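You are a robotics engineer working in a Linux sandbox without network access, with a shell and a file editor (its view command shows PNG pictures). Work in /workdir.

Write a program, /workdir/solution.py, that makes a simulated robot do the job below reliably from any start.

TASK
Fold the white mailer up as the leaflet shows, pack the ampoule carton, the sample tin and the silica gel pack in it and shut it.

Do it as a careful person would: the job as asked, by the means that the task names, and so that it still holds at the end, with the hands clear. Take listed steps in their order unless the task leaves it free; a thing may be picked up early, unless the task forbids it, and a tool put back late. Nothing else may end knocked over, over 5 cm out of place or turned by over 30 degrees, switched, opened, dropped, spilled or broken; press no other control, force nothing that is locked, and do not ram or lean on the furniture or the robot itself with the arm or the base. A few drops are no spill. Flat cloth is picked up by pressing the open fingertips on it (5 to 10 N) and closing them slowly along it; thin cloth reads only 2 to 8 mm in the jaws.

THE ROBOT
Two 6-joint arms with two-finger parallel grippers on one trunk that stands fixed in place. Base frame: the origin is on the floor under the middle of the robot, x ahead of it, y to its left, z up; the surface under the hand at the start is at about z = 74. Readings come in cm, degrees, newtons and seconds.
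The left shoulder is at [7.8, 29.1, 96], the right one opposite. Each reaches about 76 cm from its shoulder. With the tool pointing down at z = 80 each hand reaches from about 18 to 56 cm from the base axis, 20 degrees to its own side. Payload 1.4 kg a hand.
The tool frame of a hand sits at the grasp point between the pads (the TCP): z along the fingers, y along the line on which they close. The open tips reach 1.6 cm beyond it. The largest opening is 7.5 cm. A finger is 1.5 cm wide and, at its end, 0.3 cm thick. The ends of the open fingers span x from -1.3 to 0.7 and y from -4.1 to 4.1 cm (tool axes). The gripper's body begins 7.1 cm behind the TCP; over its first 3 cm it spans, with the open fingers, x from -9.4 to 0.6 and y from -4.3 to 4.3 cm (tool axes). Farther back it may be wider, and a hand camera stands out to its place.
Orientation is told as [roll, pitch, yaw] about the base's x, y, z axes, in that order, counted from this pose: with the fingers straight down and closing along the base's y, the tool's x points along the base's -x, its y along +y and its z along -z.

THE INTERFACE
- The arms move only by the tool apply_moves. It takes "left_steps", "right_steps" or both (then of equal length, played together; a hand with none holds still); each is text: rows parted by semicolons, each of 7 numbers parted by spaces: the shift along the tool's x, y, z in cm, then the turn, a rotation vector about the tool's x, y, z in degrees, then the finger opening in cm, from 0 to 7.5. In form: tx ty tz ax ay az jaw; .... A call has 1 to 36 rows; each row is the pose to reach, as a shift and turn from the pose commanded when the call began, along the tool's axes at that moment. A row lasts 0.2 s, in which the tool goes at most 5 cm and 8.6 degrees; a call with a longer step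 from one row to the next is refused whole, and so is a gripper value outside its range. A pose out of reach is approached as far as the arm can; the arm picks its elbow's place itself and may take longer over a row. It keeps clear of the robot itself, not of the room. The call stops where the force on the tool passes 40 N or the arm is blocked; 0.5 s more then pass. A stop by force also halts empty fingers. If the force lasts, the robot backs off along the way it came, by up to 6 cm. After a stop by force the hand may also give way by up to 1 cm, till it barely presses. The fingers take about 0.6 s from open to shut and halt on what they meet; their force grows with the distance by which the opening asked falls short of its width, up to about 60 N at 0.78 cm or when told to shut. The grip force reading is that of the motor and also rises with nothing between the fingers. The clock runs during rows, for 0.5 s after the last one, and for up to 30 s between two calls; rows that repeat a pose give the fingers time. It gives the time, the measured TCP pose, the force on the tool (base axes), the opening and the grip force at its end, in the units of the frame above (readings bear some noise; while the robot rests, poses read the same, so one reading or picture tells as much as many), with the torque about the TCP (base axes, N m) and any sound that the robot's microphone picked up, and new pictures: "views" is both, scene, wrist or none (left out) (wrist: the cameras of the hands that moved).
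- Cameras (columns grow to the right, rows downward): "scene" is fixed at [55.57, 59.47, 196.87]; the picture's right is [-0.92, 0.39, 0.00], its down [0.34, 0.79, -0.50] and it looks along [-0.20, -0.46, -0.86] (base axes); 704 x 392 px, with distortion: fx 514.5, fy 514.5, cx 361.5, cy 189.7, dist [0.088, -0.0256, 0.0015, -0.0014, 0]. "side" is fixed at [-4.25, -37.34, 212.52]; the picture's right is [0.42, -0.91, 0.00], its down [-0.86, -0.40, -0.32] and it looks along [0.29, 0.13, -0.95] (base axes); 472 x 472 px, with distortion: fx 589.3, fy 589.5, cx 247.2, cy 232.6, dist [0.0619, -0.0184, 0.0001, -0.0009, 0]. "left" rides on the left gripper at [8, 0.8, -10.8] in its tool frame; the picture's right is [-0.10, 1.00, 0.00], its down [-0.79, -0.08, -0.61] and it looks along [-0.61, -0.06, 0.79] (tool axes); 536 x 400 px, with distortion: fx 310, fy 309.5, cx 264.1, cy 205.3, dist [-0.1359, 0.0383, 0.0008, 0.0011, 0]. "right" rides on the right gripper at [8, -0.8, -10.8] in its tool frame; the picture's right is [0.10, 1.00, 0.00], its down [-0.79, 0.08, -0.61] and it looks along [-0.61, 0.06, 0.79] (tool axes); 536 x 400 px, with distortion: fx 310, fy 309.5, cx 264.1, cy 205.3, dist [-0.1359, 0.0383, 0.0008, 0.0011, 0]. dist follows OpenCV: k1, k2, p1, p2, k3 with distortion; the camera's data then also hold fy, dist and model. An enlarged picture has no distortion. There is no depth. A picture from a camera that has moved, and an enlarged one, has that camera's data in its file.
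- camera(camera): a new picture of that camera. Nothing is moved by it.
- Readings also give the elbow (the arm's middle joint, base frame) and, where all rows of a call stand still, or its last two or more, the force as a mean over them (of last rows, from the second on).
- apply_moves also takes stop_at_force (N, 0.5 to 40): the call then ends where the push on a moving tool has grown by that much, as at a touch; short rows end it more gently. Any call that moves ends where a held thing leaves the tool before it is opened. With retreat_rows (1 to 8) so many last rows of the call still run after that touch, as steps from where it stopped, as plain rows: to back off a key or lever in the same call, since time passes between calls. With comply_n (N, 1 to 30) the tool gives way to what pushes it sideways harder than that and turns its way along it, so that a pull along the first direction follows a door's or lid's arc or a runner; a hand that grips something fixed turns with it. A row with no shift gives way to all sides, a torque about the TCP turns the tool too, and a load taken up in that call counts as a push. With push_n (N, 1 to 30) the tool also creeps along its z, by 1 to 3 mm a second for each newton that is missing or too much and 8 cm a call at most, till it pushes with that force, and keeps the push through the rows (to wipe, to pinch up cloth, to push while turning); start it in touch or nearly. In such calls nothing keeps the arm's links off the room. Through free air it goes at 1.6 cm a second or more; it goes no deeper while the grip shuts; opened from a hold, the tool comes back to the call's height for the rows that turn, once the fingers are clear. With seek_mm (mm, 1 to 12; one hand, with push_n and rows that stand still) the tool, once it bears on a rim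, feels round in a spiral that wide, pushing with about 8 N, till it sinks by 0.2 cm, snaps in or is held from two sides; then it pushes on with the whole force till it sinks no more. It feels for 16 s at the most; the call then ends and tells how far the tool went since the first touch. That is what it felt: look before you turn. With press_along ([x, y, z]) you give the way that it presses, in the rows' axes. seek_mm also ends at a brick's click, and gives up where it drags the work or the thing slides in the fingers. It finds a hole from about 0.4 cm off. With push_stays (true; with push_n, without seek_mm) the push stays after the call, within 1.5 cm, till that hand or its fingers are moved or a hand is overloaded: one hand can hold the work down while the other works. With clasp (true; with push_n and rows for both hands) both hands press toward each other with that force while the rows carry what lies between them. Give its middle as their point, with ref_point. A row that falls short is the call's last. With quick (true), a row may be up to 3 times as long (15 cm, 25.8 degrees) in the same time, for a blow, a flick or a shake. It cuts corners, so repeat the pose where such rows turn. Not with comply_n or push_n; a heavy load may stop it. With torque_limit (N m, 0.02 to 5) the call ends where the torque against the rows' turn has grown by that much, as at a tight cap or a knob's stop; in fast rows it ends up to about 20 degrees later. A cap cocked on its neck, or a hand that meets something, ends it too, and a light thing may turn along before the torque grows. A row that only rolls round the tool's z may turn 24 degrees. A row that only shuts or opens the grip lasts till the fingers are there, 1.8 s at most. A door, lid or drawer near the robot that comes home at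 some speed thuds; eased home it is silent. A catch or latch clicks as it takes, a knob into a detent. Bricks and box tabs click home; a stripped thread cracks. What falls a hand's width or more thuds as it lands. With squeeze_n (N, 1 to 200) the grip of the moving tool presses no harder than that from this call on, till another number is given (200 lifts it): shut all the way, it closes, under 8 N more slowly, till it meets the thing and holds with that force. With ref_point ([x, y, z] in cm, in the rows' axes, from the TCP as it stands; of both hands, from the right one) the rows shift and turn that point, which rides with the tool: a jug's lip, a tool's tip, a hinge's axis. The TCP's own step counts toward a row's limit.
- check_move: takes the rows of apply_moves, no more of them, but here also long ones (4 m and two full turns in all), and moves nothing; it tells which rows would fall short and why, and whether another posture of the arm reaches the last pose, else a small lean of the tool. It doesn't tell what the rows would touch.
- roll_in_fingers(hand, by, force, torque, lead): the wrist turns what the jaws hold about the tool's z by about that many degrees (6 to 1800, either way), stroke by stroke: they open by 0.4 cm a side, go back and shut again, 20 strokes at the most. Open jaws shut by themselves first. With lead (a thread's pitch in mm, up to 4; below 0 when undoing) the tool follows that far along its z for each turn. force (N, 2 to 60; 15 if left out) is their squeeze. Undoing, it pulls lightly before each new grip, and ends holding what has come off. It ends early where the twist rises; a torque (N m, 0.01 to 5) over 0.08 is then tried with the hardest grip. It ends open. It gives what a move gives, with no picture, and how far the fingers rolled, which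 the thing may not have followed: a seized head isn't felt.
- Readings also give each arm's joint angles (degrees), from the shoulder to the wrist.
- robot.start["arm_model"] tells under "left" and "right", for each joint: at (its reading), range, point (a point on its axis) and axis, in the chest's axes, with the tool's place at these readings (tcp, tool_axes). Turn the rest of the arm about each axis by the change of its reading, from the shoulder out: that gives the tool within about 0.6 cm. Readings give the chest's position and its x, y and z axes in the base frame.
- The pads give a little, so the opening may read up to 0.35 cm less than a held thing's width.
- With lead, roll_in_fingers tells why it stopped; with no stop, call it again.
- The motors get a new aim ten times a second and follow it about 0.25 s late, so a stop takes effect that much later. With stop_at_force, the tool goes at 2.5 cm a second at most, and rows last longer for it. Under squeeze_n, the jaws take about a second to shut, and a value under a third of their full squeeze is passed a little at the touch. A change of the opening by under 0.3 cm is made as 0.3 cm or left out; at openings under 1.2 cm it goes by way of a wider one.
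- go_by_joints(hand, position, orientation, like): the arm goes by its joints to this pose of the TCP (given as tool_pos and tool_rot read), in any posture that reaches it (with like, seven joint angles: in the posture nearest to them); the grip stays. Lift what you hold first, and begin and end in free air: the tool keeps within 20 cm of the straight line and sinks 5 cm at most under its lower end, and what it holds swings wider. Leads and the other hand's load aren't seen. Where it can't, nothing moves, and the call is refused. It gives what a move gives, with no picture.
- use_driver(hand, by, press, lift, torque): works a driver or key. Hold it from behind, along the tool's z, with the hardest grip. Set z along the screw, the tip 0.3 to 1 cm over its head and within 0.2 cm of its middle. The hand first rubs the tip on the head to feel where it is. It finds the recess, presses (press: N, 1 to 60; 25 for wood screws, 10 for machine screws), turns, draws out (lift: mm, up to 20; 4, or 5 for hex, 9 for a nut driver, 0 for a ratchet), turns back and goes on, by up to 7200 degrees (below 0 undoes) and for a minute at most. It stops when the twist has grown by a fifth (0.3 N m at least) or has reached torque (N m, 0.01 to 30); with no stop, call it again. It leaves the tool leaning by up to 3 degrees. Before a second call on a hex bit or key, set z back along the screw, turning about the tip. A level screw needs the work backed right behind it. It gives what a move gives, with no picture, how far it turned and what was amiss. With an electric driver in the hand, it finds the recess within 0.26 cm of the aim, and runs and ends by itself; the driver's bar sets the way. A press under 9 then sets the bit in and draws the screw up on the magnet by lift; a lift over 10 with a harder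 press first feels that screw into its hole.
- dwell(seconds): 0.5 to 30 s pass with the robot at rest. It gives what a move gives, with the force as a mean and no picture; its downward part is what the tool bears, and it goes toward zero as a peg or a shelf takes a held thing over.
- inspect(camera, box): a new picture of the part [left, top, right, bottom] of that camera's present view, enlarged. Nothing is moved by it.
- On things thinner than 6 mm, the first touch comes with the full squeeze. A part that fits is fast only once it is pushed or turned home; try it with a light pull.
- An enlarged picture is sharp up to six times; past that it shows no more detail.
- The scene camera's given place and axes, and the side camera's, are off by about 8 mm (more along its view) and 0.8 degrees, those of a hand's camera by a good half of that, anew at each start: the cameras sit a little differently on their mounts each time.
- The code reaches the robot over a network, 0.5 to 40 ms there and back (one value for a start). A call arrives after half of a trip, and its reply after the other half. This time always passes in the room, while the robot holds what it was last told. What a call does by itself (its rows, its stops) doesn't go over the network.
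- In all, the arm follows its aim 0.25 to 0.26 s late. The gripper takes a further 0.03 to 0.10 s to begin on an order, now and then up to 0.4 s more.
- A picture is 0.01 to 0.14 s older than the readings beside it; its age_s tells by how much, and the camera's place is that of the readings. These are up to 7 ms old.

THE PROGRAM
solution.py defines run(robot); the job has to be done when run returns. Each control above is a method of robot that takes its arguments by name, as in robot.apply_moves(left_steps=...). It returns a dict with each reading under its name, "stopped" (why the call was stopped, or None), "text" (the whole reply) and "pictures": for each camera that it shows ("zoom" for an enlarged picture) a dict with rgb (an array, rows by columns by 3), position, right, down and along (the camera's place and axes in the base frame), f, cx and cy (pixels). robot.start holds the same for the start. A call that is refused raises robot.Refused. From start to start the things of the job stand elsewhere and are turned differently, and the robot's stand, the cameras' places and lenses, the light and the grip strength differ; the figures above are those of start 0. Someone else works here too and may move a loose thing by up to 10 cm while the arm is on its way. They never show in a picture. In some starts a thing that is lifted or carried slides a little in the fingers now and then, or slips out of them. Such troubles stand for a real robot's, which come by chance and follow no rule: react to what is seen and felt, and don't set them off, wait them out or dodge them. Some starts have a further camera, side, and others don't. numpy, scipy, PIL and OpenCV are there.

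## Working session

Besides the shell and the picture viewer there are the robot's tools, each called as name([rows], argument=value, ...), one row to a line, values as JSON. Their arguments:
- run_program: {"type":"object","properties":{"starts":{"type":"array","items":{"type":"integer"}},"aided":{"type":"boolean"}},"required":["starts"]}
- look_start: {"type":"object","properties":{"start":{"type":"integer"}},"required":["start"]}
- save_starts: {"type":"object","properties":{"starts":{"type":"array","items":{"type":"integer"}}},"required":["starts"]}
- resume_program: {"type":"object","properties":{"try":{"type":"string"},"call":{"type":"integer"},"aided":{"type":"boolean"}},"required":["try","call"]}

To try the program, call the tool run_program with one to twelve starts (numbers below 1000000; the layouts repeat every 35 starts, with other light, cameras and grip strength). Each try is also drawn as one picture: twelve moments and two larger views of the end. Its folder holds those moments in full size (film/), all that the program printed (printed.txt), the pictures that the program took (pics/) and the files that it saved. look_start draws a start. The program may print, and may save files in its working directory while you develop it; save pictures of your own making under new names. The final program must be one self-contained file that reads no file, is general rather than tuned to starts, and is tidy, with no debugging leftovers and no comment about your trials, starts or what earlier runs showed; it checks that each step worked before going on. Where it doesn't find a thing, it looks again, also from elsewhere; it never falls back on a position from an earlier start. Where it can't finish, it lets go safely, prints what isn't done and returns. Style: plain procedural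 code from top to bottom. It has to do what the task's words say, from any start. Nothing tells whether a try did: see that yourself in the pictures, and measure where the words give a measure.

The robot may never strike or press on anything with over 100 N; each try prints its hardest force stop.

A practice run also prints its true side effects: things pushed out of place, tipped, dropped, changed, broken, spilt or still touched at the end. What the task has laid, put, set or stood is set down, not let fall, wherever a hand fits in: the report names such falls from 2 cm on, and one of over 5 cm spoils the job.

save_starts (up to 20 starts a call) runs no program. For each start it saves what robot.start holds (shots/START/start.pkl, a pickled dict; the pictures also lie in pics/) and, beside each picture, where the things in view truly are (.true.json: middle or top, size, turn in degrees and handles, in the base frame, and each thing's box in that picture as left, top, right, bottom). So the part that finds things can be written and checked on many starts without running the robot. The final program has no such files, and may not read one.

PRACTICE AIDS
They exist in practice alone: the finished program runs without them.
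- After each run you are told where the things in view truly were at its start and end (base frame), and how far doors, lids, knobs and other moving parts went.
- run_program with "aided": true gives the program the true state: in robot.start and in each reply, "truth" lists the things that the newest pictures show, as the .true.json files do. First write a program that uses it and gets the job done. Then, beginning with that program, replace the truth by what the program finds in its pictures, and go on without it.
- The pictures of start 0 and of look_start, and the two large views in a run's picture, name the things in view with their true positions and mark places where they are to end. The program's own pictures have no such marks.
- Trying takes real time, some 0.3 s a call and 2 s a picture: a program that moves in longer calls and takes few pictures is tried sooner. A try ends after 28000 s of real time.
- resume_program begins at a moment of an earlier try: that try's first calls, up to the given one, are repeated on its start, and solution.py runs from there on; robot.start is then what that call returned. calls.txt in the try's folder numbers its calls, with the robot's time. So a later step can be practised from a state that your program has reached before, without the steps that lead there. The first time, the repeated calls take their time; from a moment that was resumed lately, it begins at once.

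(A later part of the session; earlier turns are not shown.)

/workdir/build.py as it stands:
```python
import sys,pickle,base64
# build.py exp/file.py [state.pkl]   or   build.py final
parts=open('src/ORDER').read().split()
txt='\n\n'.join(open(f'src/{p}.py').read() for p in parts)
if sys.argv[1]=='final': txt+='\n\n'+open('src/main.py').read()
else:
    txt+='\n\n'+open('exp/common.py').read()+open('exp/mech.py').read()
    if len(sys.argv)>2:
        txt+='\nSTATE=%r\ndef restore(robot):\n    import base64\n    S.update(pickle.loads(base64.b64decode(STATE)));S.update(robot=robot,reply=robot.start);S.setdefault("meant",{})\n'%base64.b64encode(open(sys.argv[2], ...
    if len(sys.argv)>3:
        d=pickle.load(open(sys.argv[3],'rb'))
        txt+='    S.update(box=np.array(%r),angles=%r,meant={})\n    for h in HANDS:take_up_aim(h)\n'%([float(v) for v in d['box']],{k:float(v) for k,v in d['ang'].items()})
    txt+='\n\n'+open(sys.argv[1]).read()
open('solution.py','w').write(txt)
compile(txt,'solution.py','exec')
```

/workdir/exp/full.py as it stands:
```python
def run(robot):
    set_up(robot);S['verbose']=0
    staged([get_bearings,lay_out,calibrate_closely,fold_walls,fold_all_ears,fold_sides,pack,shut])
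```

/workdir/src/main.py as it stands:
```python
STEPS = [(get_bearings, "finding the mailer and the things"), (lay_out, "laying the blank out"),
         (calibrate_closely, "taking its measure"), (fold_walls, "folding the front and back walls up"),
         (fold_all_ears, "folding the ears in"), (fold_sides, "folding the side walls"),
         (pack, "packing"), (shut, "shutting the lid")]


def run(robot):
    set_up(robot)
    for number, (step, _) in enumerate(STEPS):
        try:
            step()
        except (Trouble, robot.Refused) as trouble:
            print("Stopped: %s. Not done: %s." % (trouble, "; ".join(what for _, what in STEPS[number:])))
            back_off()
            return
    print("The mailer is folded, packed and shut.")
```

run_program(starts=[1010,125,130], aided=true)

```text
start 1010: the program ran to its end; ended at 126 s after 87 calls; force stops 0; side effects: none; picture: runs/124_start1010/film.png
truly, at the start (base frame, cm): white mailer middle [37.3, 1.3, 74.1], turned -44.0 degrees; ampoule carton middle [36.6, 30.4, 74.8], turned 97.0 degrees; white mailer inside top [37.5, 1.6, 74.3], turned -44.0 degrees; sample tin middle [49.7, 31.8, 74.8], turned -8.0 degrees; silica gel pack middle [27.9, -23.0, 74.8], turned 62.0 degrees; white mailer front wall middle [30.9, -5.3, 74.1], turned to 0.0 degrees (shut 90.0, open 0.0); white mailer right front ear middle [39.4, -13.2, 74.1], turned to -0.0 degrees (shut 90.0, open 0.0); white mailer left front ear middle [22.6, 2.8, 74.1], turned to -0.0 degrees (shut 90.0, open 0.0); white mailer right outer wall middle [46.3, -7.4, 74.1], turned to -0.0 degrees (shut 90.0, open 0.0); white mailer left wall top middle [25.6, 12.5, 74.1], turned to -0.0 degrees (shut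 90.0, open 0.0); white mailer left outer wall middle [28.2, 10.0, 74.1], turned to -0.0 degrees (shut 90.0, open 0.0); white mailer left inner wall middle [23.0, 15.0, 74.1], turned to -0.0 degrees (shut 90.0, open 0.0); white mailer right wall top middle [48.9, -9.9, 74.1], turned to 0.0 degrees (shut 90.0, open 0.0); white mailer left back ear middle [35.1, 15.9, 74.1], turned to 0.0 degrees (shut 90.0, open 0.0); white mailer right inner wall middle [51.5, -12.3, 74.1], turned to 0.0 degrees (shut 90.0, open 0.0); white mailer back wall middle [43.6, 7.9, 74.1], turned to -0.0 degrees (shut 90.0, open 0.0)
truly, at the end (base frame, cm): white mailer middle [38.5, 0.4, 74.2], turned -85.0 degrees; ampoule carton middle [36.5, 35.1, 74.8], turned 180.0 degrees; white mailer inside top [38.9, 0.4, 74.3], turned -85.0 degrees; sample tin middle [49.7, 31.8, 74.8], turned -8.0 degrees; silica gel pack middle [36.8, -34.6, 74.8], turned 90.0 degrees; white mailer right outer wall middle [39.7, -12.2, 74.2], turned to -0.1 degrees (shut 90.0, open 0.0); white mailer right wall top middle [40.0, -15.7, 74.2], turned to 0.2 degrees (shut 90.0, open 0.0); white mailer left outer wall middle [37.3, 12.9, 74.2], turned to 0.0 degrees (shut 90.0, open 0.0); white mailer right front ear middle [30.6, -12.0, 74.2], turned to 0.2 degrees (shut 90.0, open 0.0); white mailer left back ear middle [46.4, 12.8, 74.2], turned to 0.0 degrees (shut 90.0, open 0.0); white mailer left wall top middle [37.0, 16.5, 74.2], turned to 0.2 degrees (shut 90.0, open 0.0); white mailer right inner wall middle [40.4, -19.2, 74.2], turned to 0.0 degrees (shut 90.0, open 0.0); white mailer back wall middle [47.6, 1.3, 74.2], turned to 0.0 degrees (shut 90.0, open 0.0); white mailer left inner wall middle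 [36.6, 20.0, 74.2], turned to 0.1 degrees (shut 90.0, open 0.0); white mailer right back ear middle [48.6, -10.3, 74.2], turned to 0.0 degrees (shut 90.0, open 0.0); white mailer left front ear middle [28.4, 11.1, 74.2], turned to 0.0 degrees (shut 90.0, open 0.0)
truly, parts that move: white mailer front wall turns from 90 (shut) to 0 (open) degrees: 0 at the start, 0 to 0.1 on the way, 0.1 at the end; white mailer right front ear turns from 90 (shut) to 0 (open) degrees: -0 at the start, -0 to 0.2 on the way, 0.2 at the end; white mailer left front ear turns from 90 (shut) to 0 (open) degrees: -0 at the start, -0 to -0 on the way, 0 at the end; white mailer right outer wall turns from 90 (shut) to 0 (open) degrees: -0 at the start, -0.1 to -0 on the way, -0.1 at the end; white mailer left wall top turns from 90 (shut) to 0 (open) degrees: -0 at the start, -0 to 0.2 on the way, 0.2 at the end; white mailer left outer wall turns from 90 (shut) to 0 (open) degrees: -0 at the start, -0 to -0 on the way, 0 at the end; white mailer left inner wall turns from 90 (shut) to 0 (open) degrees: -0 at the start, -0 to 0.1 on the way, 0.1 at the end; white mailer right wall top turns from 90 (shut) to 0 (open) degrees: 0 at the start, 0 to 0.2 on the way, 0.2 at the end
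DONE locked 0 t 125.8

start 125: the program ran to its end; ended at 232 s after 164 calls; force stops 0; side effects: none; picture: runs/124_start125/film.png
truly, at the start (base frame, cm): white mailer middle [36.0, -1.7, 74.1], turned 149.0 degrees; ampoule carton middle [27.8, 20.6, 74.8], turned 22.0 degrees; white mailer inside top [35.8, -2.0, 74.3], turned 149.0 degrees; sample tin middle [45.9, 20.2, 74.8], turned -93.0 degrees; silica gel pack middle [35.0, -31.9, 74.8], turned 157.0 degrees; white mailer back wall middle [31.2, -9.5, 74.1], turned to -0.0 degrees (shut 90.0, open 0.0); white mailer lid middle [26.6, -17.2, 74.1], turned to -0.0 degrees (shut 90.0, open 0.0); white mailer left back ear middle [41.2, -15.4, 74.1], turned to 0.0 degrees (shut 90.0, open 0.0); white mailer left lid wing middle [35.6, -22.7, 74.1], turned to 0.0 degrees (shut 90.0, open 0.0); white mailer right front ear middle [30.8, 12.1, 74.1], turned to -0.0 degrees (shut 90.0, open 0.0); white mailer right back ear middle [21.4, -3.3, 74.1], turned to 0.0 degrees (shut 90.0, open 0.0); white mailer right lid wing middle [17.5, -11.7, 74.1], turned to 0.0 degrees (shut 90.0, open 0.0); white mailer tuck flap middle [22.1, -24.5, 74.1], turned to -0.0 degrees (shut 90.0, open 0.0); white mailer left outer wall middle [46.8, -8.3, 74.1], turned to -0.0 degrees (shut 90.0, open 0.0); white mailer right outer wall middle [25.3, 4.9, 74.1], turned to -0.0 degrees (shut 90.0, open 0.0); white mailer right wall top middle [22.2, 6.8, 74.1], turned to -0.0 degrees (shut 90.0, open 0.0)
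truly, at the end (base frame, cm): white mailer middle [40.2, -2.2, 74.2], turned -85.0 degrees; ampoule carton middle [38.0, 32.9, 74.8], turned 0.0 degrees; white mailer inside top [40.5, -2.1, 74.3], turned -85.0 degrees; sample tin middle [47.1, 33.1, 74.8], turned -73.0 degrees; silica gel pack middle [38.6, -34.5, 74.8], turned 91.0 degrees; white mailer left outer wall middle [39.0, 10.4, 74.2], turned to -0.0 degrees (shut 90.0, open 0.0); white mailer left wall top middle [38.7, 13.9, 74.2], turned to 0.3 degrees (shut 90.0, open 0.0); white mailer right outer wall middle [41.3, -14.7, 74.2], turned to 0.0 degrees (shut 90.0, open 0.0); white mailer left inner wall middle [38.3, 17.4, 74.2], turned to -0.0 degrees (shut 90.0, open 0.0); white mailer right wall top middle [41.6, -18.3, 74.2], turned to 0.0 degrees (shut 90.0, open 0.0); white mailer right back ear middle [50.2, -12.9, 74.2], turned to 0.1 degrees (shut 90.0, open 0.0); white mailer left front ear middle [30.1, 8.6, 74.2], turned to 0.0 degrees (shut 90.0, open 0.0); white mailer left back ear middle [48.1, 10.2, 74.2], turned to 0.3 degrees (shut 90.0, open 0.0); white mailer right front ear middle [32.2, -14.6, 74.2], turned to 0.1 degrees (shut 90.0, open 0.0); white mailer right inner wall middle [42.0, -21.8, 74.2], turned to 0.0 degrees (shut 90.0, open 0.0); white mailer back wall middle [49.3, -1.3, 74.2], turned to -0.0 degrees (shut 90.0, open 0.0)
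truly, parts that move: white mailer back wall turns from 90 (shut) to 0 (open) degrees: -0 at the start, -0 to -0 on the way, -0 at the end; white mailer lid turns from 90 (shut) to 0 (open) degrees: -0 at the start, -0 to -0 on the way, 0 at the end; white mailer left back ear turns from 90 (shut) to 0 (open) degrees: 0 at the start, 0 to 0.3 on the way, 0.3 at the end; white mailer left lid wing turns from 90 (shut) to 0 (open) degrees: 0 at the start, 0 to 0.3 on the way, 0.3 at the end; white mailer right front ear turns from 90 (shut) to 0 (open) degrees: -0 at the start, -0 to 0.1 on the way, 0.1 at the end; white mailer right back ear turns from 90 (shut) to 0 (open) degrees: 0 at the start, 0 to 0.1 on the way, 0.1 at the end; white mailer right lid wing turns from 90 (shut) to 0 (open) degrees: 0 at the start, 0 to 0.1 on the way, 0.1 at the end; white mailer tuck flap turns from 90 (shut) to 0 (open) degrees: -0 at the start, -0 to -0 on the way, -0 at the end
DONE locked 0 t 231.6

start 130: the program ran to its end; ended at 193 s after 132 calls; force stops 0; side effects: none; picture: runs/124_start130/film.png
truly, at the start (base frame, cm): white mailer middle [46.9, -21.2, 74.1], turned 24.0 degrees; ampoule carton middle [39.9, 20.7, 74.8], turned -72.0 degrees; white mailer inside top [46.8, -20.9, 74.3], turned 24.0 degrees; sample tin middle [61.3, 12.8, 74.8], turned -176.0 degrees; silica gel pack middle [45.4, -44.6, 74.8], turned -121.0 degrees; white mailer left wall top middle [32.1, -27.7, 74.1], turned to 0.0 degrees (shut 90.0, open 0.0); white mailer left outer wall middle [35.4, -26.3, 74.1], turned to -0.0 degrees (shut 90.0, open 0.0); white mailer left back ear middle [32.7, -17.6, 74.1], turned to 0.0 degrees (shut 90.0,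 open 0.0); white mailer left inner wall middle [28.9, -29.1, 74.1], turned to 0.0 degrees (shut 90.0, open 0.0); white mailer tuck flap middle [36.2, 3.3, 74.1], turned to -0.0 degrees (shut 90.0, open 0.0); white mailer left front ear middle [39.9, -34.2, 74.1], turned to -0.0 degrees (shut 90.0, open 0.0); white mailer left lid wing middle [29.9, -8.8, 74.1], turned to 0.0 degrees (shut 90.0, open 0.0); white mailer lid middle [39.7, -4.6, 74.1], turned to -0.0 degrees (shut 90.0, open 0.0); white mailer back wall middle [43.3, -12.8, 74.1], turned to -0.0 degrees (shut 90.0, open 0.0); white mailer front wall middle [50.6, -29.6, 74.1], turned to 0.0 degrees (shut 90.0, open 0.0); white mailer right lid wing middle [49.4, -0.3, 74.1], turned to 0.0 degrees (shut 90.0, open 0.0)
truly, at the end (base frame, cm): white mailer middle [39.1, -2.7, 74.1], turned -86.0 degrees; ampoule carton middle [37.2, 33.6, 74.8], turned -1.0 degrees; white mailer inside top [39.5, -2.6, 74.3], turned -86.0 degrees; sample tin middle [46.1, 32.7, 74.8], turned -156.0 degrees; silica gel pack middle [45.4, -44.6, 74.8], turned -121.0 degrees; white mailer left outer wall middle [38.3, 9.9, 74.2], turned to 0.0 degrees (shut 90.0, open 0.0); white mailer left wall top middle [38.1, 13.5, 74.2], turned to 0.3 degrees (shut 90.0, open 0.0); white mailer right outer wall middle [40.0, -15.2, 74.2], turned to 0.0 degrees (shut 90.0, open 0.0); white mailer left back ear middle [47.4, 9.5, 74.2], turned to 0.1 degrees (shut 90.0, open 0.0); white mailer left inner wall middle [37.8, 17.0, 74.2], turned to 0.0 degrees (shut 90.0, open 0.0); white mailer right front ear middle [30.9, -14.8, 74.2], turned to 0.0 degrees (shut 90.0, open 0.0); white mailer right wall top middle [40.2, -18.8, 74.2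], turned to 0.0 degrees (shut 90.0, open 0.0); white mailer front wall middle [30.0, -3.3, 74.2], turned to 0.1 degrees (shut 90.0, open 0.0); white mailer left front ear middle [29.4, 8.4, 74.2], turned to 0.0 degrees (shut 90.0, open 0.0); white mailer right back ear middle [48.9, -13.7, 74.2], turned to 0.1 degrees (shut 90.0, open 0.0); white mailer right inner wall middle [40.4, -22.3, 74.2], turned to 0.0 degrees (shut 90.0, open 0.0)
truly, parts that move: white mailer left wall top turns from 90 (shut) to 0 (open) degrees: 0 at the start, 0 to 0.3 on the way, 0.3 at the end; white mailer left outer wall turns from 90 (shut) to 0 (open) degrees: -0 at the start, -0 to -0 on the way, 0 at the end; white mailer left back ear turns from 90 (shut) to 0 (open) degrees: 0 at the start, -0.1 to 0.1 on the way, 0.1 at the end; white mailer left inner wall turns from 90 (shut) to 0 (open) degrees: 0 at the start, 0 to 0 on the way, 0 at the end; white mailer tuck flap turns from 90 (shut) to 0 (open) degrees: -0 at the start, -0 to 0.1 on the way, 0.1 at the end; white mailer left front ear turns from 90 (shut) to 0 (open) degrees: -0 at the start, -0 to -0 on the way, 0 at the end; white mailer left lid wing turns from 90 (shut) to 0 (open) degrees: 0 at the start, -0.2 to 0.1 on the way, 0.1 at the end; white mailer lid turns from 90 (shut) to 0 (open) degrees: -0 at the start, -0 to 0.1 on the way, -0 at the end
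DONE locked 0 t 192.8
```

```bash
cd /workdir && for d in runs/124_*; do echo $d; grep work_place $d/detail.txt; grep -A1 "^   slide" $d/detail.txt | grep -v '^--' | paste - - | sed -e 's/make_room.lay_out//' -e 's/\] [0-9]*\/[0-9]* .*/]/' -e 's/array//g' | cut -c1-130 | tail -5; done; cat src/fold.py | sed -n 45,342p
```

```text
runs/124_start1010
   work_place t24 (array([ 38.3,   0. , -85.5]), array([ 20.5, -52.5,  78. ,  57. ]))
   slide t92 [  0.97   1.13 -17.67]	1  t92 [ 38.    2.1 -63.1]
   slide t104 [  0.35  -1.07 -16.37]	2  t104 [ 38.    1.  -74.9]
   slide t114 [  0.32  -1.02 -10.56]	3  t114 [ 38.3   0.4 -78.5]
   slide t126 [ 0.01 -0.4  -7.03]	4  t126 [ 38.5  -0.1 -84.6]
runs/124_start125
   work_place t24 (array([ 38.3,  -2.5, -85.5]), array([ 19. , -66. ,  77. ,  37.5]))
   slide t188 [ 0.33 -0.02 15.77]	7  t188 [  38.1   -2.8 -128.7]
   slide t199 [ 0.17  0.28 19.19]	8  t199 [  38.2   -2.2 -111.8]
   slide t210 [ 0.1  -0.27 14.29]	9  t210 [  38.2   -2.8 -100.6]
   slide t221 [ 0.13  0.32 15.09]	10  t221 [ 38.   -2.2 -89.6]
   slide t232 [ 0.26 -0.28  4.13]	11  t232 [ 38.8  -2.5 -85.1]
runs/124_start130
   work_place t25 (array([ 38.3,  -3. , -85.5]), array([ 24.5, -66. ,  82.5,  37. ]))
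   slide t146 [ -0.09   3.26 -15.06]	5  t146 [ 38.3  -6.9 -42.8]
   slide t158 [  0.02   2.89 -18.69]	6  t158 [ 38.   -4.  -57.9]
   slide t171 [  0.26   1.01 -15.58]	7  t171 [ 38.3  -2.9 -68. ]
   slide t182 [ -0.02  -0.09 -17.49]	8  t182 [ 38.4  -2.9 -80.3]
   slide t193 [-0.1  -0.08 -5.17]	9  t193 [ 38.3  -3.1 -86.4]
    edge = edge + (tip_pose("left")[0] - edge)[2] * Z
    move({"left": [at(0, -0.35, -0.05, 2), at(0, 1, -0.05, 2), at(0, 3.4, 0.07)], "right": [countering(n) for n in (0, 2, 6)]},
         step=0.4)
    move({"left": [at(0, 3.4, 0.97)]}, step=0.12)
    move({"left": [at(angle, 3.4, 0.1) for angle in np.linspace(15, 34, 4)]}, step=0.35)
    move({"left": [at(34, -2.2), at(0, -1, 1)], "right": [countering(0)]}, step=1.2)
    move({"left": [at(0, -1, 0.1)]}, step=0.3)
    move({"left": [at(0, 2, 0.15), at(15, 2.2, -0.2), at(30, 2, -0.6), at(45, 1.4, -1)], "right": [countering(3)]}, step=0.5)
    move({"left": [at(angle, 0.9, -1.3) for angle in (55, 62, 70)], "right": [countering(0)]}, step=0.7)
    shift("left", V(-5, 0, 0), V(-7, 0, 2), step=1)
    let_up("right", 5)


def under_lid(crease, angle):
    """The left hand's pose under the lid when all beyond a crease has been lifted by this angle."""
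    rot = keyed([0, 90, 130], [(95, 12, -56), (80, 0, -50), (80, 5, -35)])(angle)
    p = against("lid", {crease: angle}, -6.6, 18.5, rot) + V(np.interp(angle, [0, 20, 50], [-2.6, -1.3, 0]), 0, 0)
    return np.r_[p[:2], max(p[2], TABLE + 0.9)], rot, 0


def slip_under_wing():
    rot = under_lid("back", 0)[1]
    swing("left", W(-19, 18.5, 6), rot, 0)
    move({"left": [(W(-17, 18.5, 3), rot, 0), (W(-14.5, 18.5, 0.7), rot, 0), (W(-11, 18.5, 0.7), rot, 0)]}, step=1)


def crease_front():
    """Pin the front wall and lift the rest of the blank, so that the wall stays up far enough for a finger."""
    bring(S["work"][0], -87, 1.8)
    hold("right", 0, -9, att(168, 22), jaw=4.2)
    slip_under_wing()
    move({"left": [under_lid("base", angle) for angle in (2, 6, 12, 20)]}, step=0.7)
    move({"left": [under_lid("base", angle) for angle in np.linspace(28, 60, 5)]}, step=1.5)
    move({"left": [under_lid("base", angle) for angle in (50, 40, 30, 20, 10, 2)]}, step=2)
    shift("left", V(-7, 0, 0), V(-11, 0, 6), step=2)
    let_up("right", 5)


def fold_back():
    """Fold the back wall far over, so that it springs back upright. The holding hand bends the lid back meanwhile."""
    bring(38.5, -89, 1.5)
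    shift("left", V(-6, 3, 0))
    hold("right", 3, -3, att(125, 22, -27), 22)
    slip_under_wing()
    move({"left": [under_lid("back", angle) for angle in (2, 6, 12, 20, 30, 45)]}, step=0.8)
    move({"left": [under_lid("back", angle) for angle in np.linspace(55, 110, 7)]}, step=1.5)

    def at(angle, newtons, ahead=0, y=11.3):
        rot = att(42, 12, -36) if y > 12.4 else keyed([120, 150], [(10, 35, -31), (5, 29, -30)])(angle)
        return contact("back", {"back": angle}, -4.7, y, rot), rot, 0, newtons * normal("back", {"back": angle + ahead})

    move({"left": [at(111, 3, 0, 14.5), at(113, 5)]}, step=0.7)
    move({"left": [at(125, 6), at(135, 9)]}, step=0.4)
    for knot in ((145, 18, 5), (151, 22, 5), (156, 26), (160, 29), (162, 30)):
        if np.linalg.norm(force("left")) < 31:
            move({"left": [at(*knot)] * 2}, step=0.3)
    move({"left": [at(*knot) for knot in ((152, 8, 5), (140, 5, 5), (130, 3), (115, 2), (100, 0), (90, 0))]}, step=0.6)
    shift("left", V(-3, 1.5, 0), V(-9, 4, 0), V(-14, 3, -1))
    move({"left": [(W(-22, 0, 12), att(45, 20, -10), 0)]})
    let_up("right", 7)


def fold_front():
    """Get a finger under the front wall and fold it far over, so that it springs back upright."""
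    bring(39, -92, 2.5)
    hold("right", 5, 2, att(180, 25, -4), 25, above=8)
    holding = meant_pose("right")

    def countering(newtons):
        return [(*holding[:3], holding[3] - V(0, newtons, 0))]

    def at(angle, newtons=0, ahead=0, deeper=0):
        rot = keyed([17, 85, 150, 170], [(176, 14, -17), (174, 26, -15), (171, 34, -8), (171, 32, -4)], -1)(angle)
        p = against("front", {"front": angle}, -4.5, -np.interp(angle, [100, 140], [11, 11.5]), rot) + V(0, deeper, 0)
        return p, rot, 0, newtons * normal("front", {"front": angle + ahead})

    rot = at(0)[1]
    swing("left", W(-10, -12, 11), att(4, 14, 8), 0)
    move({"left": [(W(-4.5, -13.4, 8), rot, 0), (W(-4.5, -13.4, 3), rot, 0)]})
    if S["angles"]["front"] < 45:
        move({"left": [(W(-4.5, -13.2, 0.5), rot, 0)]}, step=1)
        move({"left": [(W(-4.5, -11.5, 0.5), rot, 0), (W(-4.5, -10, 0.6), rot, 0), at(30, deeper=1.8), at(45, deeper=1.5)],
              "right": countering(4)}, step=0.4)
    move({"left": [at(60, 5), at(75, 5)], "right": countering(4)}, step=0.6)
    survey({"front": (20, max(70, S["angles"]["front"]), 95)})
    move({"left": [at(angle, 5) for angle in (90, 105, 120, 135)]}, step=0.6)
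    survey({"front": (90, 130, 140)})
    for knot in ((145, 13, 10), (153, 17, 10), (158, 20, 5), (162, 23)):
        if np.linalg.norm(force("left")) < 29:
            move({"left": [at(*knot)] * 2}, step=0.3)
    move({"left": [at(*knot) for knot in ((152, 8, 5), (140, 5, 5), (120, 3), (100, 1), (85,), (75,))]}, step=0.6)
    move({"right": countering(0)})
    shift("left", V(0, -2.5, 0), V(-3, -3, 7))
    let_up("right", 9)


# The hand's attitudes while an ear is at -45, 25, 95, 128 and 160 degrees, told as for the right hand.
EAR_ATTITUDES = {
    "back ear R": [(0, -45, -2), (30, -4, 29), (38, 0, 33), (48, 6, 35), (48, 14, 42)],
    "back ear L": [(95, 4, 52), (83, 18, 47), (74, 23, 33), (60, 23, 32), (52, 20, 35)],
    "front ear R": [(39, 11, 0), (45, 11, 5), (130, 27, 16), (149, 39, 26), (179, 35, 17)],
    "front ear L": [(22, 2, 12), (52, 18, 25), (96, 36, 36), (150, 39, 23), (180, 35, 17)]}


def fold_ear(side, wall):
    hand, name = hand_on(side), named(wall + " ear", side)
    first = min(S["angles"][name] - 4, 40)

    def at(angle, gap=0):
        angles = {**S["angles"], name: angle}
        rot = keyed([-45, 25, 95, 128, 160], EAR_ATTITUDES[name], side)(angle)
        y = np.interp(angle, [-45, 25, 95, 140], [7.8 if name == "back ear L" else 9.6, 8.4 if wall == "back" else 9, 9.3, 8.3])
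        p = (against if angle < 100 else contact)(name, angles, 13.4 * side, y if wall == "back" else -y, rot)
        return p - gap * normal(name, angles), rot, 0

    p, rot, _ = at(first, 1.1)
    way = -5 * rot[:, 2] if wall == "back" else V(2 * side, 0, 4.5)
    swing(hand, W(22 * side, 0, 11), att(75, 5, 25, side), 0)
    swing(hand, p + 1.7 * way + Z, rot, 0)
    move({hand: [(p + way, rot, 0), (p, rot, 0), at(first, 0.2)]}, step=1.2)
    move({hand: [at(angle) for angle in np.linspace(first, 145, 13)[1:]]}, step=0.8)
    move({hand: [at(160)] * 2}, step=0.4)
    move({hand: [at(angle) for angle in np.linspace(160, 72, 6)[1:]]}, step=1.2)
    shift(hand, V(2 * side, 0, 1), V(7 * side, 0, 7))


def pin_base(side):
    """Hold the base down from inside with the hand of this side."""
    bring(38.5, -90, 1)
    if side > 0:
        hold("right", 5.5, 2, att(180, 25, -4), 18, above=9)
    else:
        hold("left", -4.5, -0.5, att(0, 25), 16, above=9)


def fold_ears(side):
    """Fold the back ear and the front ear of one side far over, so that they stay in."""
    pin_base(-side)
    for wall in ("back", "front"):
        if S["angles"][named(wall + " ear", side)] < 62:
            fold_ear(side, wall)
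    let_up(hand_on(-side), 9)


def straighten_walls():
    """Folding the ears leans the front and back walls outward; push them upright again."""
    pin_base(-1)

    def front(angle, newtons=0):
        rot = att(176, 20, -15)
        return against("front", {"front": angle}, 5, -10.5, rot), rot, 0, newtons * normal("front", {"front": angle})

    def back(angle, newtons=0):
        rot = att(0, -45, 5)
        return contact("back", {"back": angle}, 8, 9.3, rot), rot, 0, newtons * normal("back", {"back": angle})

    p, rot = front(58)[:2]
    swing("right", p + 7 * Z, rot, 0)
    move({"right": [front(58), front(68)]})
    move({"right": [front(85, 2), front(97, 5), front(97, 5), front(85, 1), front(72)]}, step=0.4)
    move({"right": [(p + 7 * Z, rot, 0)]})
    p, rot = back(55)[:2]
    swing("right", W(22, 0, 10), att(60, 0, 20), 0)
    swing("right", p + V(12, 0, 5), rot, 0)
    move({"right": [(p + V(6, 0, 0), rot, 0), back(55), back(68)]}, step=1.2)
    move({"right": [back(85, 3), back(97, 7), back(97, 7), back(85, 1), back(70)]}, step=0.4)
    move({"right": [(p + V(6, 0, 0), rot, 0), (p + V(12, 0, 5), rot, 0)]})
    swing("right", W(22, 0, 12), att(70, 5, 20), 0)
    let_up("left", 9)


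def front_grip(side, angle, jaw=0, up=0):
    """The pose in which a hand has the front wall between its fingers while the wall stands at this angle."""
    return W(*on_panel("front", {"front": angle}, 2.5 * side, -9.4 - up)), turn(V(1, 0, 0), 90 - angle) @ att(180, 33, 0, side), jaw


def tilt_front(side, start, end):
    """Turn the front wall, which the hand of this side grips, from one angle to another."""
    hand = hand_on(side)
    p, rot, jaw, push = meant_pose(hand)
    p = p + front_grip(side, end)[0] - front_grip(side, start)[0]
    move({hand: [(p, turn(V(1, 0, 0), start - end) @ rot, jaw, push)]}, step=0.3)
    S["angles"]["front"] = end


def pinch(hand, pose):
    """Come down astride a wall and shut the jaws on it. pose(jaw, up) gives the hand's pose."""
    swing(hand, *pose(3.5, 7.5))
    confirm_place()
    move({hand: [pose(3.5, 6), pose(3.5, 0)]}, step=1.2)
    move({hand: [pose(0, 0)] * 3})
    if not 0.1 < S["reply"][hand + "_width"] < 0.7:
        raise Trouble("the %s hand did not get hold of the card" % hand)


def raise_side(side, first):
    """Lift the tray a little by its front wall, slide a finger under the side flap and stand the outer wall up."""
    hand, holder, wall = hand_on(side), hand_on(-side), named("wall", side)
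    bring(38.5, -90, 1.3)
    front = S["angles"]["front"]
    pinch(holder, lambda jaw, up: front_grip(-side, front, jaw, up))
    survey()
    attitude = keyed([0, 45, 90], [(90, 8, 52), (90, 14, 50), (90, 22, 42)], side)
    p, rot, jaw, _ = meant_pose(holder)

    def low(x, y, z):
        return W(x * side, y, z), attitude(0), 0

    def at(angle):
        p = contact(named("inner", side), {wall: angle, named("top", side): 8}, 17.3 * side, -2, attitude(angle))
        return p, attitude(angle), 0, 4 * normal(wall, {wall: angle})

    swing(hand, *low(26, -3, 7))
    move({hand: [low(25.5, -3, 2), low(24.5, -3, 1)], holder: [(p, rot, jaw), (p + 2.5 * Z, rot, jaw)]}, step=1)
    move({hand: [low(22, -3, 1), low(21.8, -3, 2)]}, step=0.7)
    move({hand: [low(21.6, -3, 2.6)], holder: [(p, rot, jaw, -5 * Z)]}, step=0.4)
    leaning = 78 if first else 84.5  # lifts the front ear's lower edge, on which the rising wall would wedge
    tilt_front(-side, front, leaning)
    press(holder, 16)
    S["angles"].update({named("top", side): 6, named("inner", side): 5})
    survey({wall: (-5, 7, 20)})
    if on_panel(named("inner", side), S["angles"], 22.9 * side, 0)[2] < 1.2:
        raise Trouble("the finger did not get under the side flap")
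    move({hand: [low(20.8, -2.5, 4.3), low(19.5, -2.5, 5.6), low(17.5, -2.5, 5.6)]}, step=0.7)
    move({hand: [at(angle) for angle in (33, 45, 60, 75, 90)]}, step=0.5)
    S["angles"].update({wall: 90, named("front ear", side): 90, named("back ear", side): 90, named("top", side): 6})
    survey()
    tilt_front(-side, leaning, 88)


def stand_back_wall(side):
    """Take the free back ear of this side between the fingers and pull the back wall upright by it."""
    hand, name = hand_on(side), named("back ear", side)
    wall, ear = S["angles"]["back"], S["angles"][name]

    def at(angle, ear_angle, jaw, up=0, newtons=0):
        rot = turn(V(1, 0, 0), angle - 90) @ att(90, 25, 0, side)
        p = W(*on_panel(name, {"back": angle, name: ear_angle}, 12.6 * side, 9.6))
        return p - up * rot[:, 2], rot, jaw, -newtons * Z

    swing(hand, *at(wall, ear, 3.5, 8)[:3])
    move({hand: [at(wall, ear, 3.5)]}, step=1.2)
    move({hand: [at(wall, ear + 6, 0)] * 3})
    move({hand: [at(84, ear + 6, 0, 0, 1)] * 2 + [at(88.5, ear + 6, 0, 0, 2.5)] * 2}, step=0.3)
    unpinch(hand)


def seat_side(side, heights, clicks):
    """Squeeze the double wall and drag it down, once from each height, until more than these clicks have been heard."""
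    hand, rot = hand_on(side), att(90, 30, 0, side)
    for x, z in heights:
        move({hand: [(W(x * side, -0.7, z), rot, 2.5)]}, step=0.5)
        set_jaw(hand, 0.8)
        move({hand: [(W(8.95 * side, -0.7, max(1.1, z - 1.1)), rot, 0.8, -10 * Z)] * 2}, step=0.3)
        set_jaw(hand, 2.5)
        if S["clicks"] > clicks:
            break
    set_jaw(hand, 3)
    move({hand: [(W(8.95 * side, -0.7, 9), rot, 3)]}, step=1.5)
    if S["clicks"] > clicks:
        S["locked"].update({named(panel, side): angle for panel, angle in
                            (("wall", 89.6), ("top", 82), ("inner", 97.3), ("front ear", 89.5), ("back ear", 89.5))})


def seat_again(side):
    """Come down astride a double wall that stands but has not clicked, and seat it."""
    rot = att(90, 30, 0, side)
    swing(hand_on(side), W(8.95 * side, -0.7, 11), rot, 3.5)
    confirm_place()
    move({hand_on(side): [(W(8.95 * side, -0.7, z), rot, 3.5) for z in (9, 4)]}, step=1)
    seat_side(side, [(8.95, 2.6)] * 4, S["clicks"])


def fold_side(side):
    """Stand a side wall up, roll its inner wall over the ears and seat it."""
    hand, holder = hand_on(side), hand_on(-side)
    wall, top, inner = (named(panel, side) for panel in ("wall", "top", "inner"))
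    first, clicks = S["angles"][named("wall", -side)] < 70, S["clicks"]
    raise_side(side, first)
    attitude = keyed([0, 45, 90, 130, 180], [(90, 22, 42), (90, 22, 40), (90, 25, 28), (90, 28, 14), (90, 30, 2)], side)

    def at(rolled):
        angles, rot = {wall: 90, top: min(rolled, 80), inner: max(rolled - 80, 0)}, attitude(rolled)
        x = np.interp(rolled, [45, 90, 120, 155], [18.8, 19.3, 19.85, 22]) * side
        span = np.interp(rolled, [40, 75, 180], [11.5, 9.6, 9.45]) - side * on_panel(inner, angles, x, 0, -CARD / 2)[0]
        jaw = max(0, span / abs(rot[:, 1] @ V(1, 0, 0)))
        push = np.interp(rolled, [0, 20, 75, 120], [4, 5, 4, 0]) * normal(inner, angles)
        return contact(inner, angles, x, -0.7, rot, jaw, finger=side), rot, jaw, push

    move({hand: [at(rolled) for rolled in (*np.linspace(12, 75, 7), 84, 93)]}, step=0.6)
    if first:
        unpinch(holder)
        stand_back_wall(-side)
    move({hand: [at(rolled) for rolled in (102, 111, *np.linspace(120, 160, 6))]}, step=0.6)
    if not first:
        unpinch(holder)
    seat_side(side, [(8.6, 1.4)] + [(8.95, 2.6)] * 3, clicks)
    S["angles"].update({"back": 89, "front": 88, top: 81})
```

```bash
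cd /workdir; python3 build.py exp/full.py
```

```text
(no output)
```

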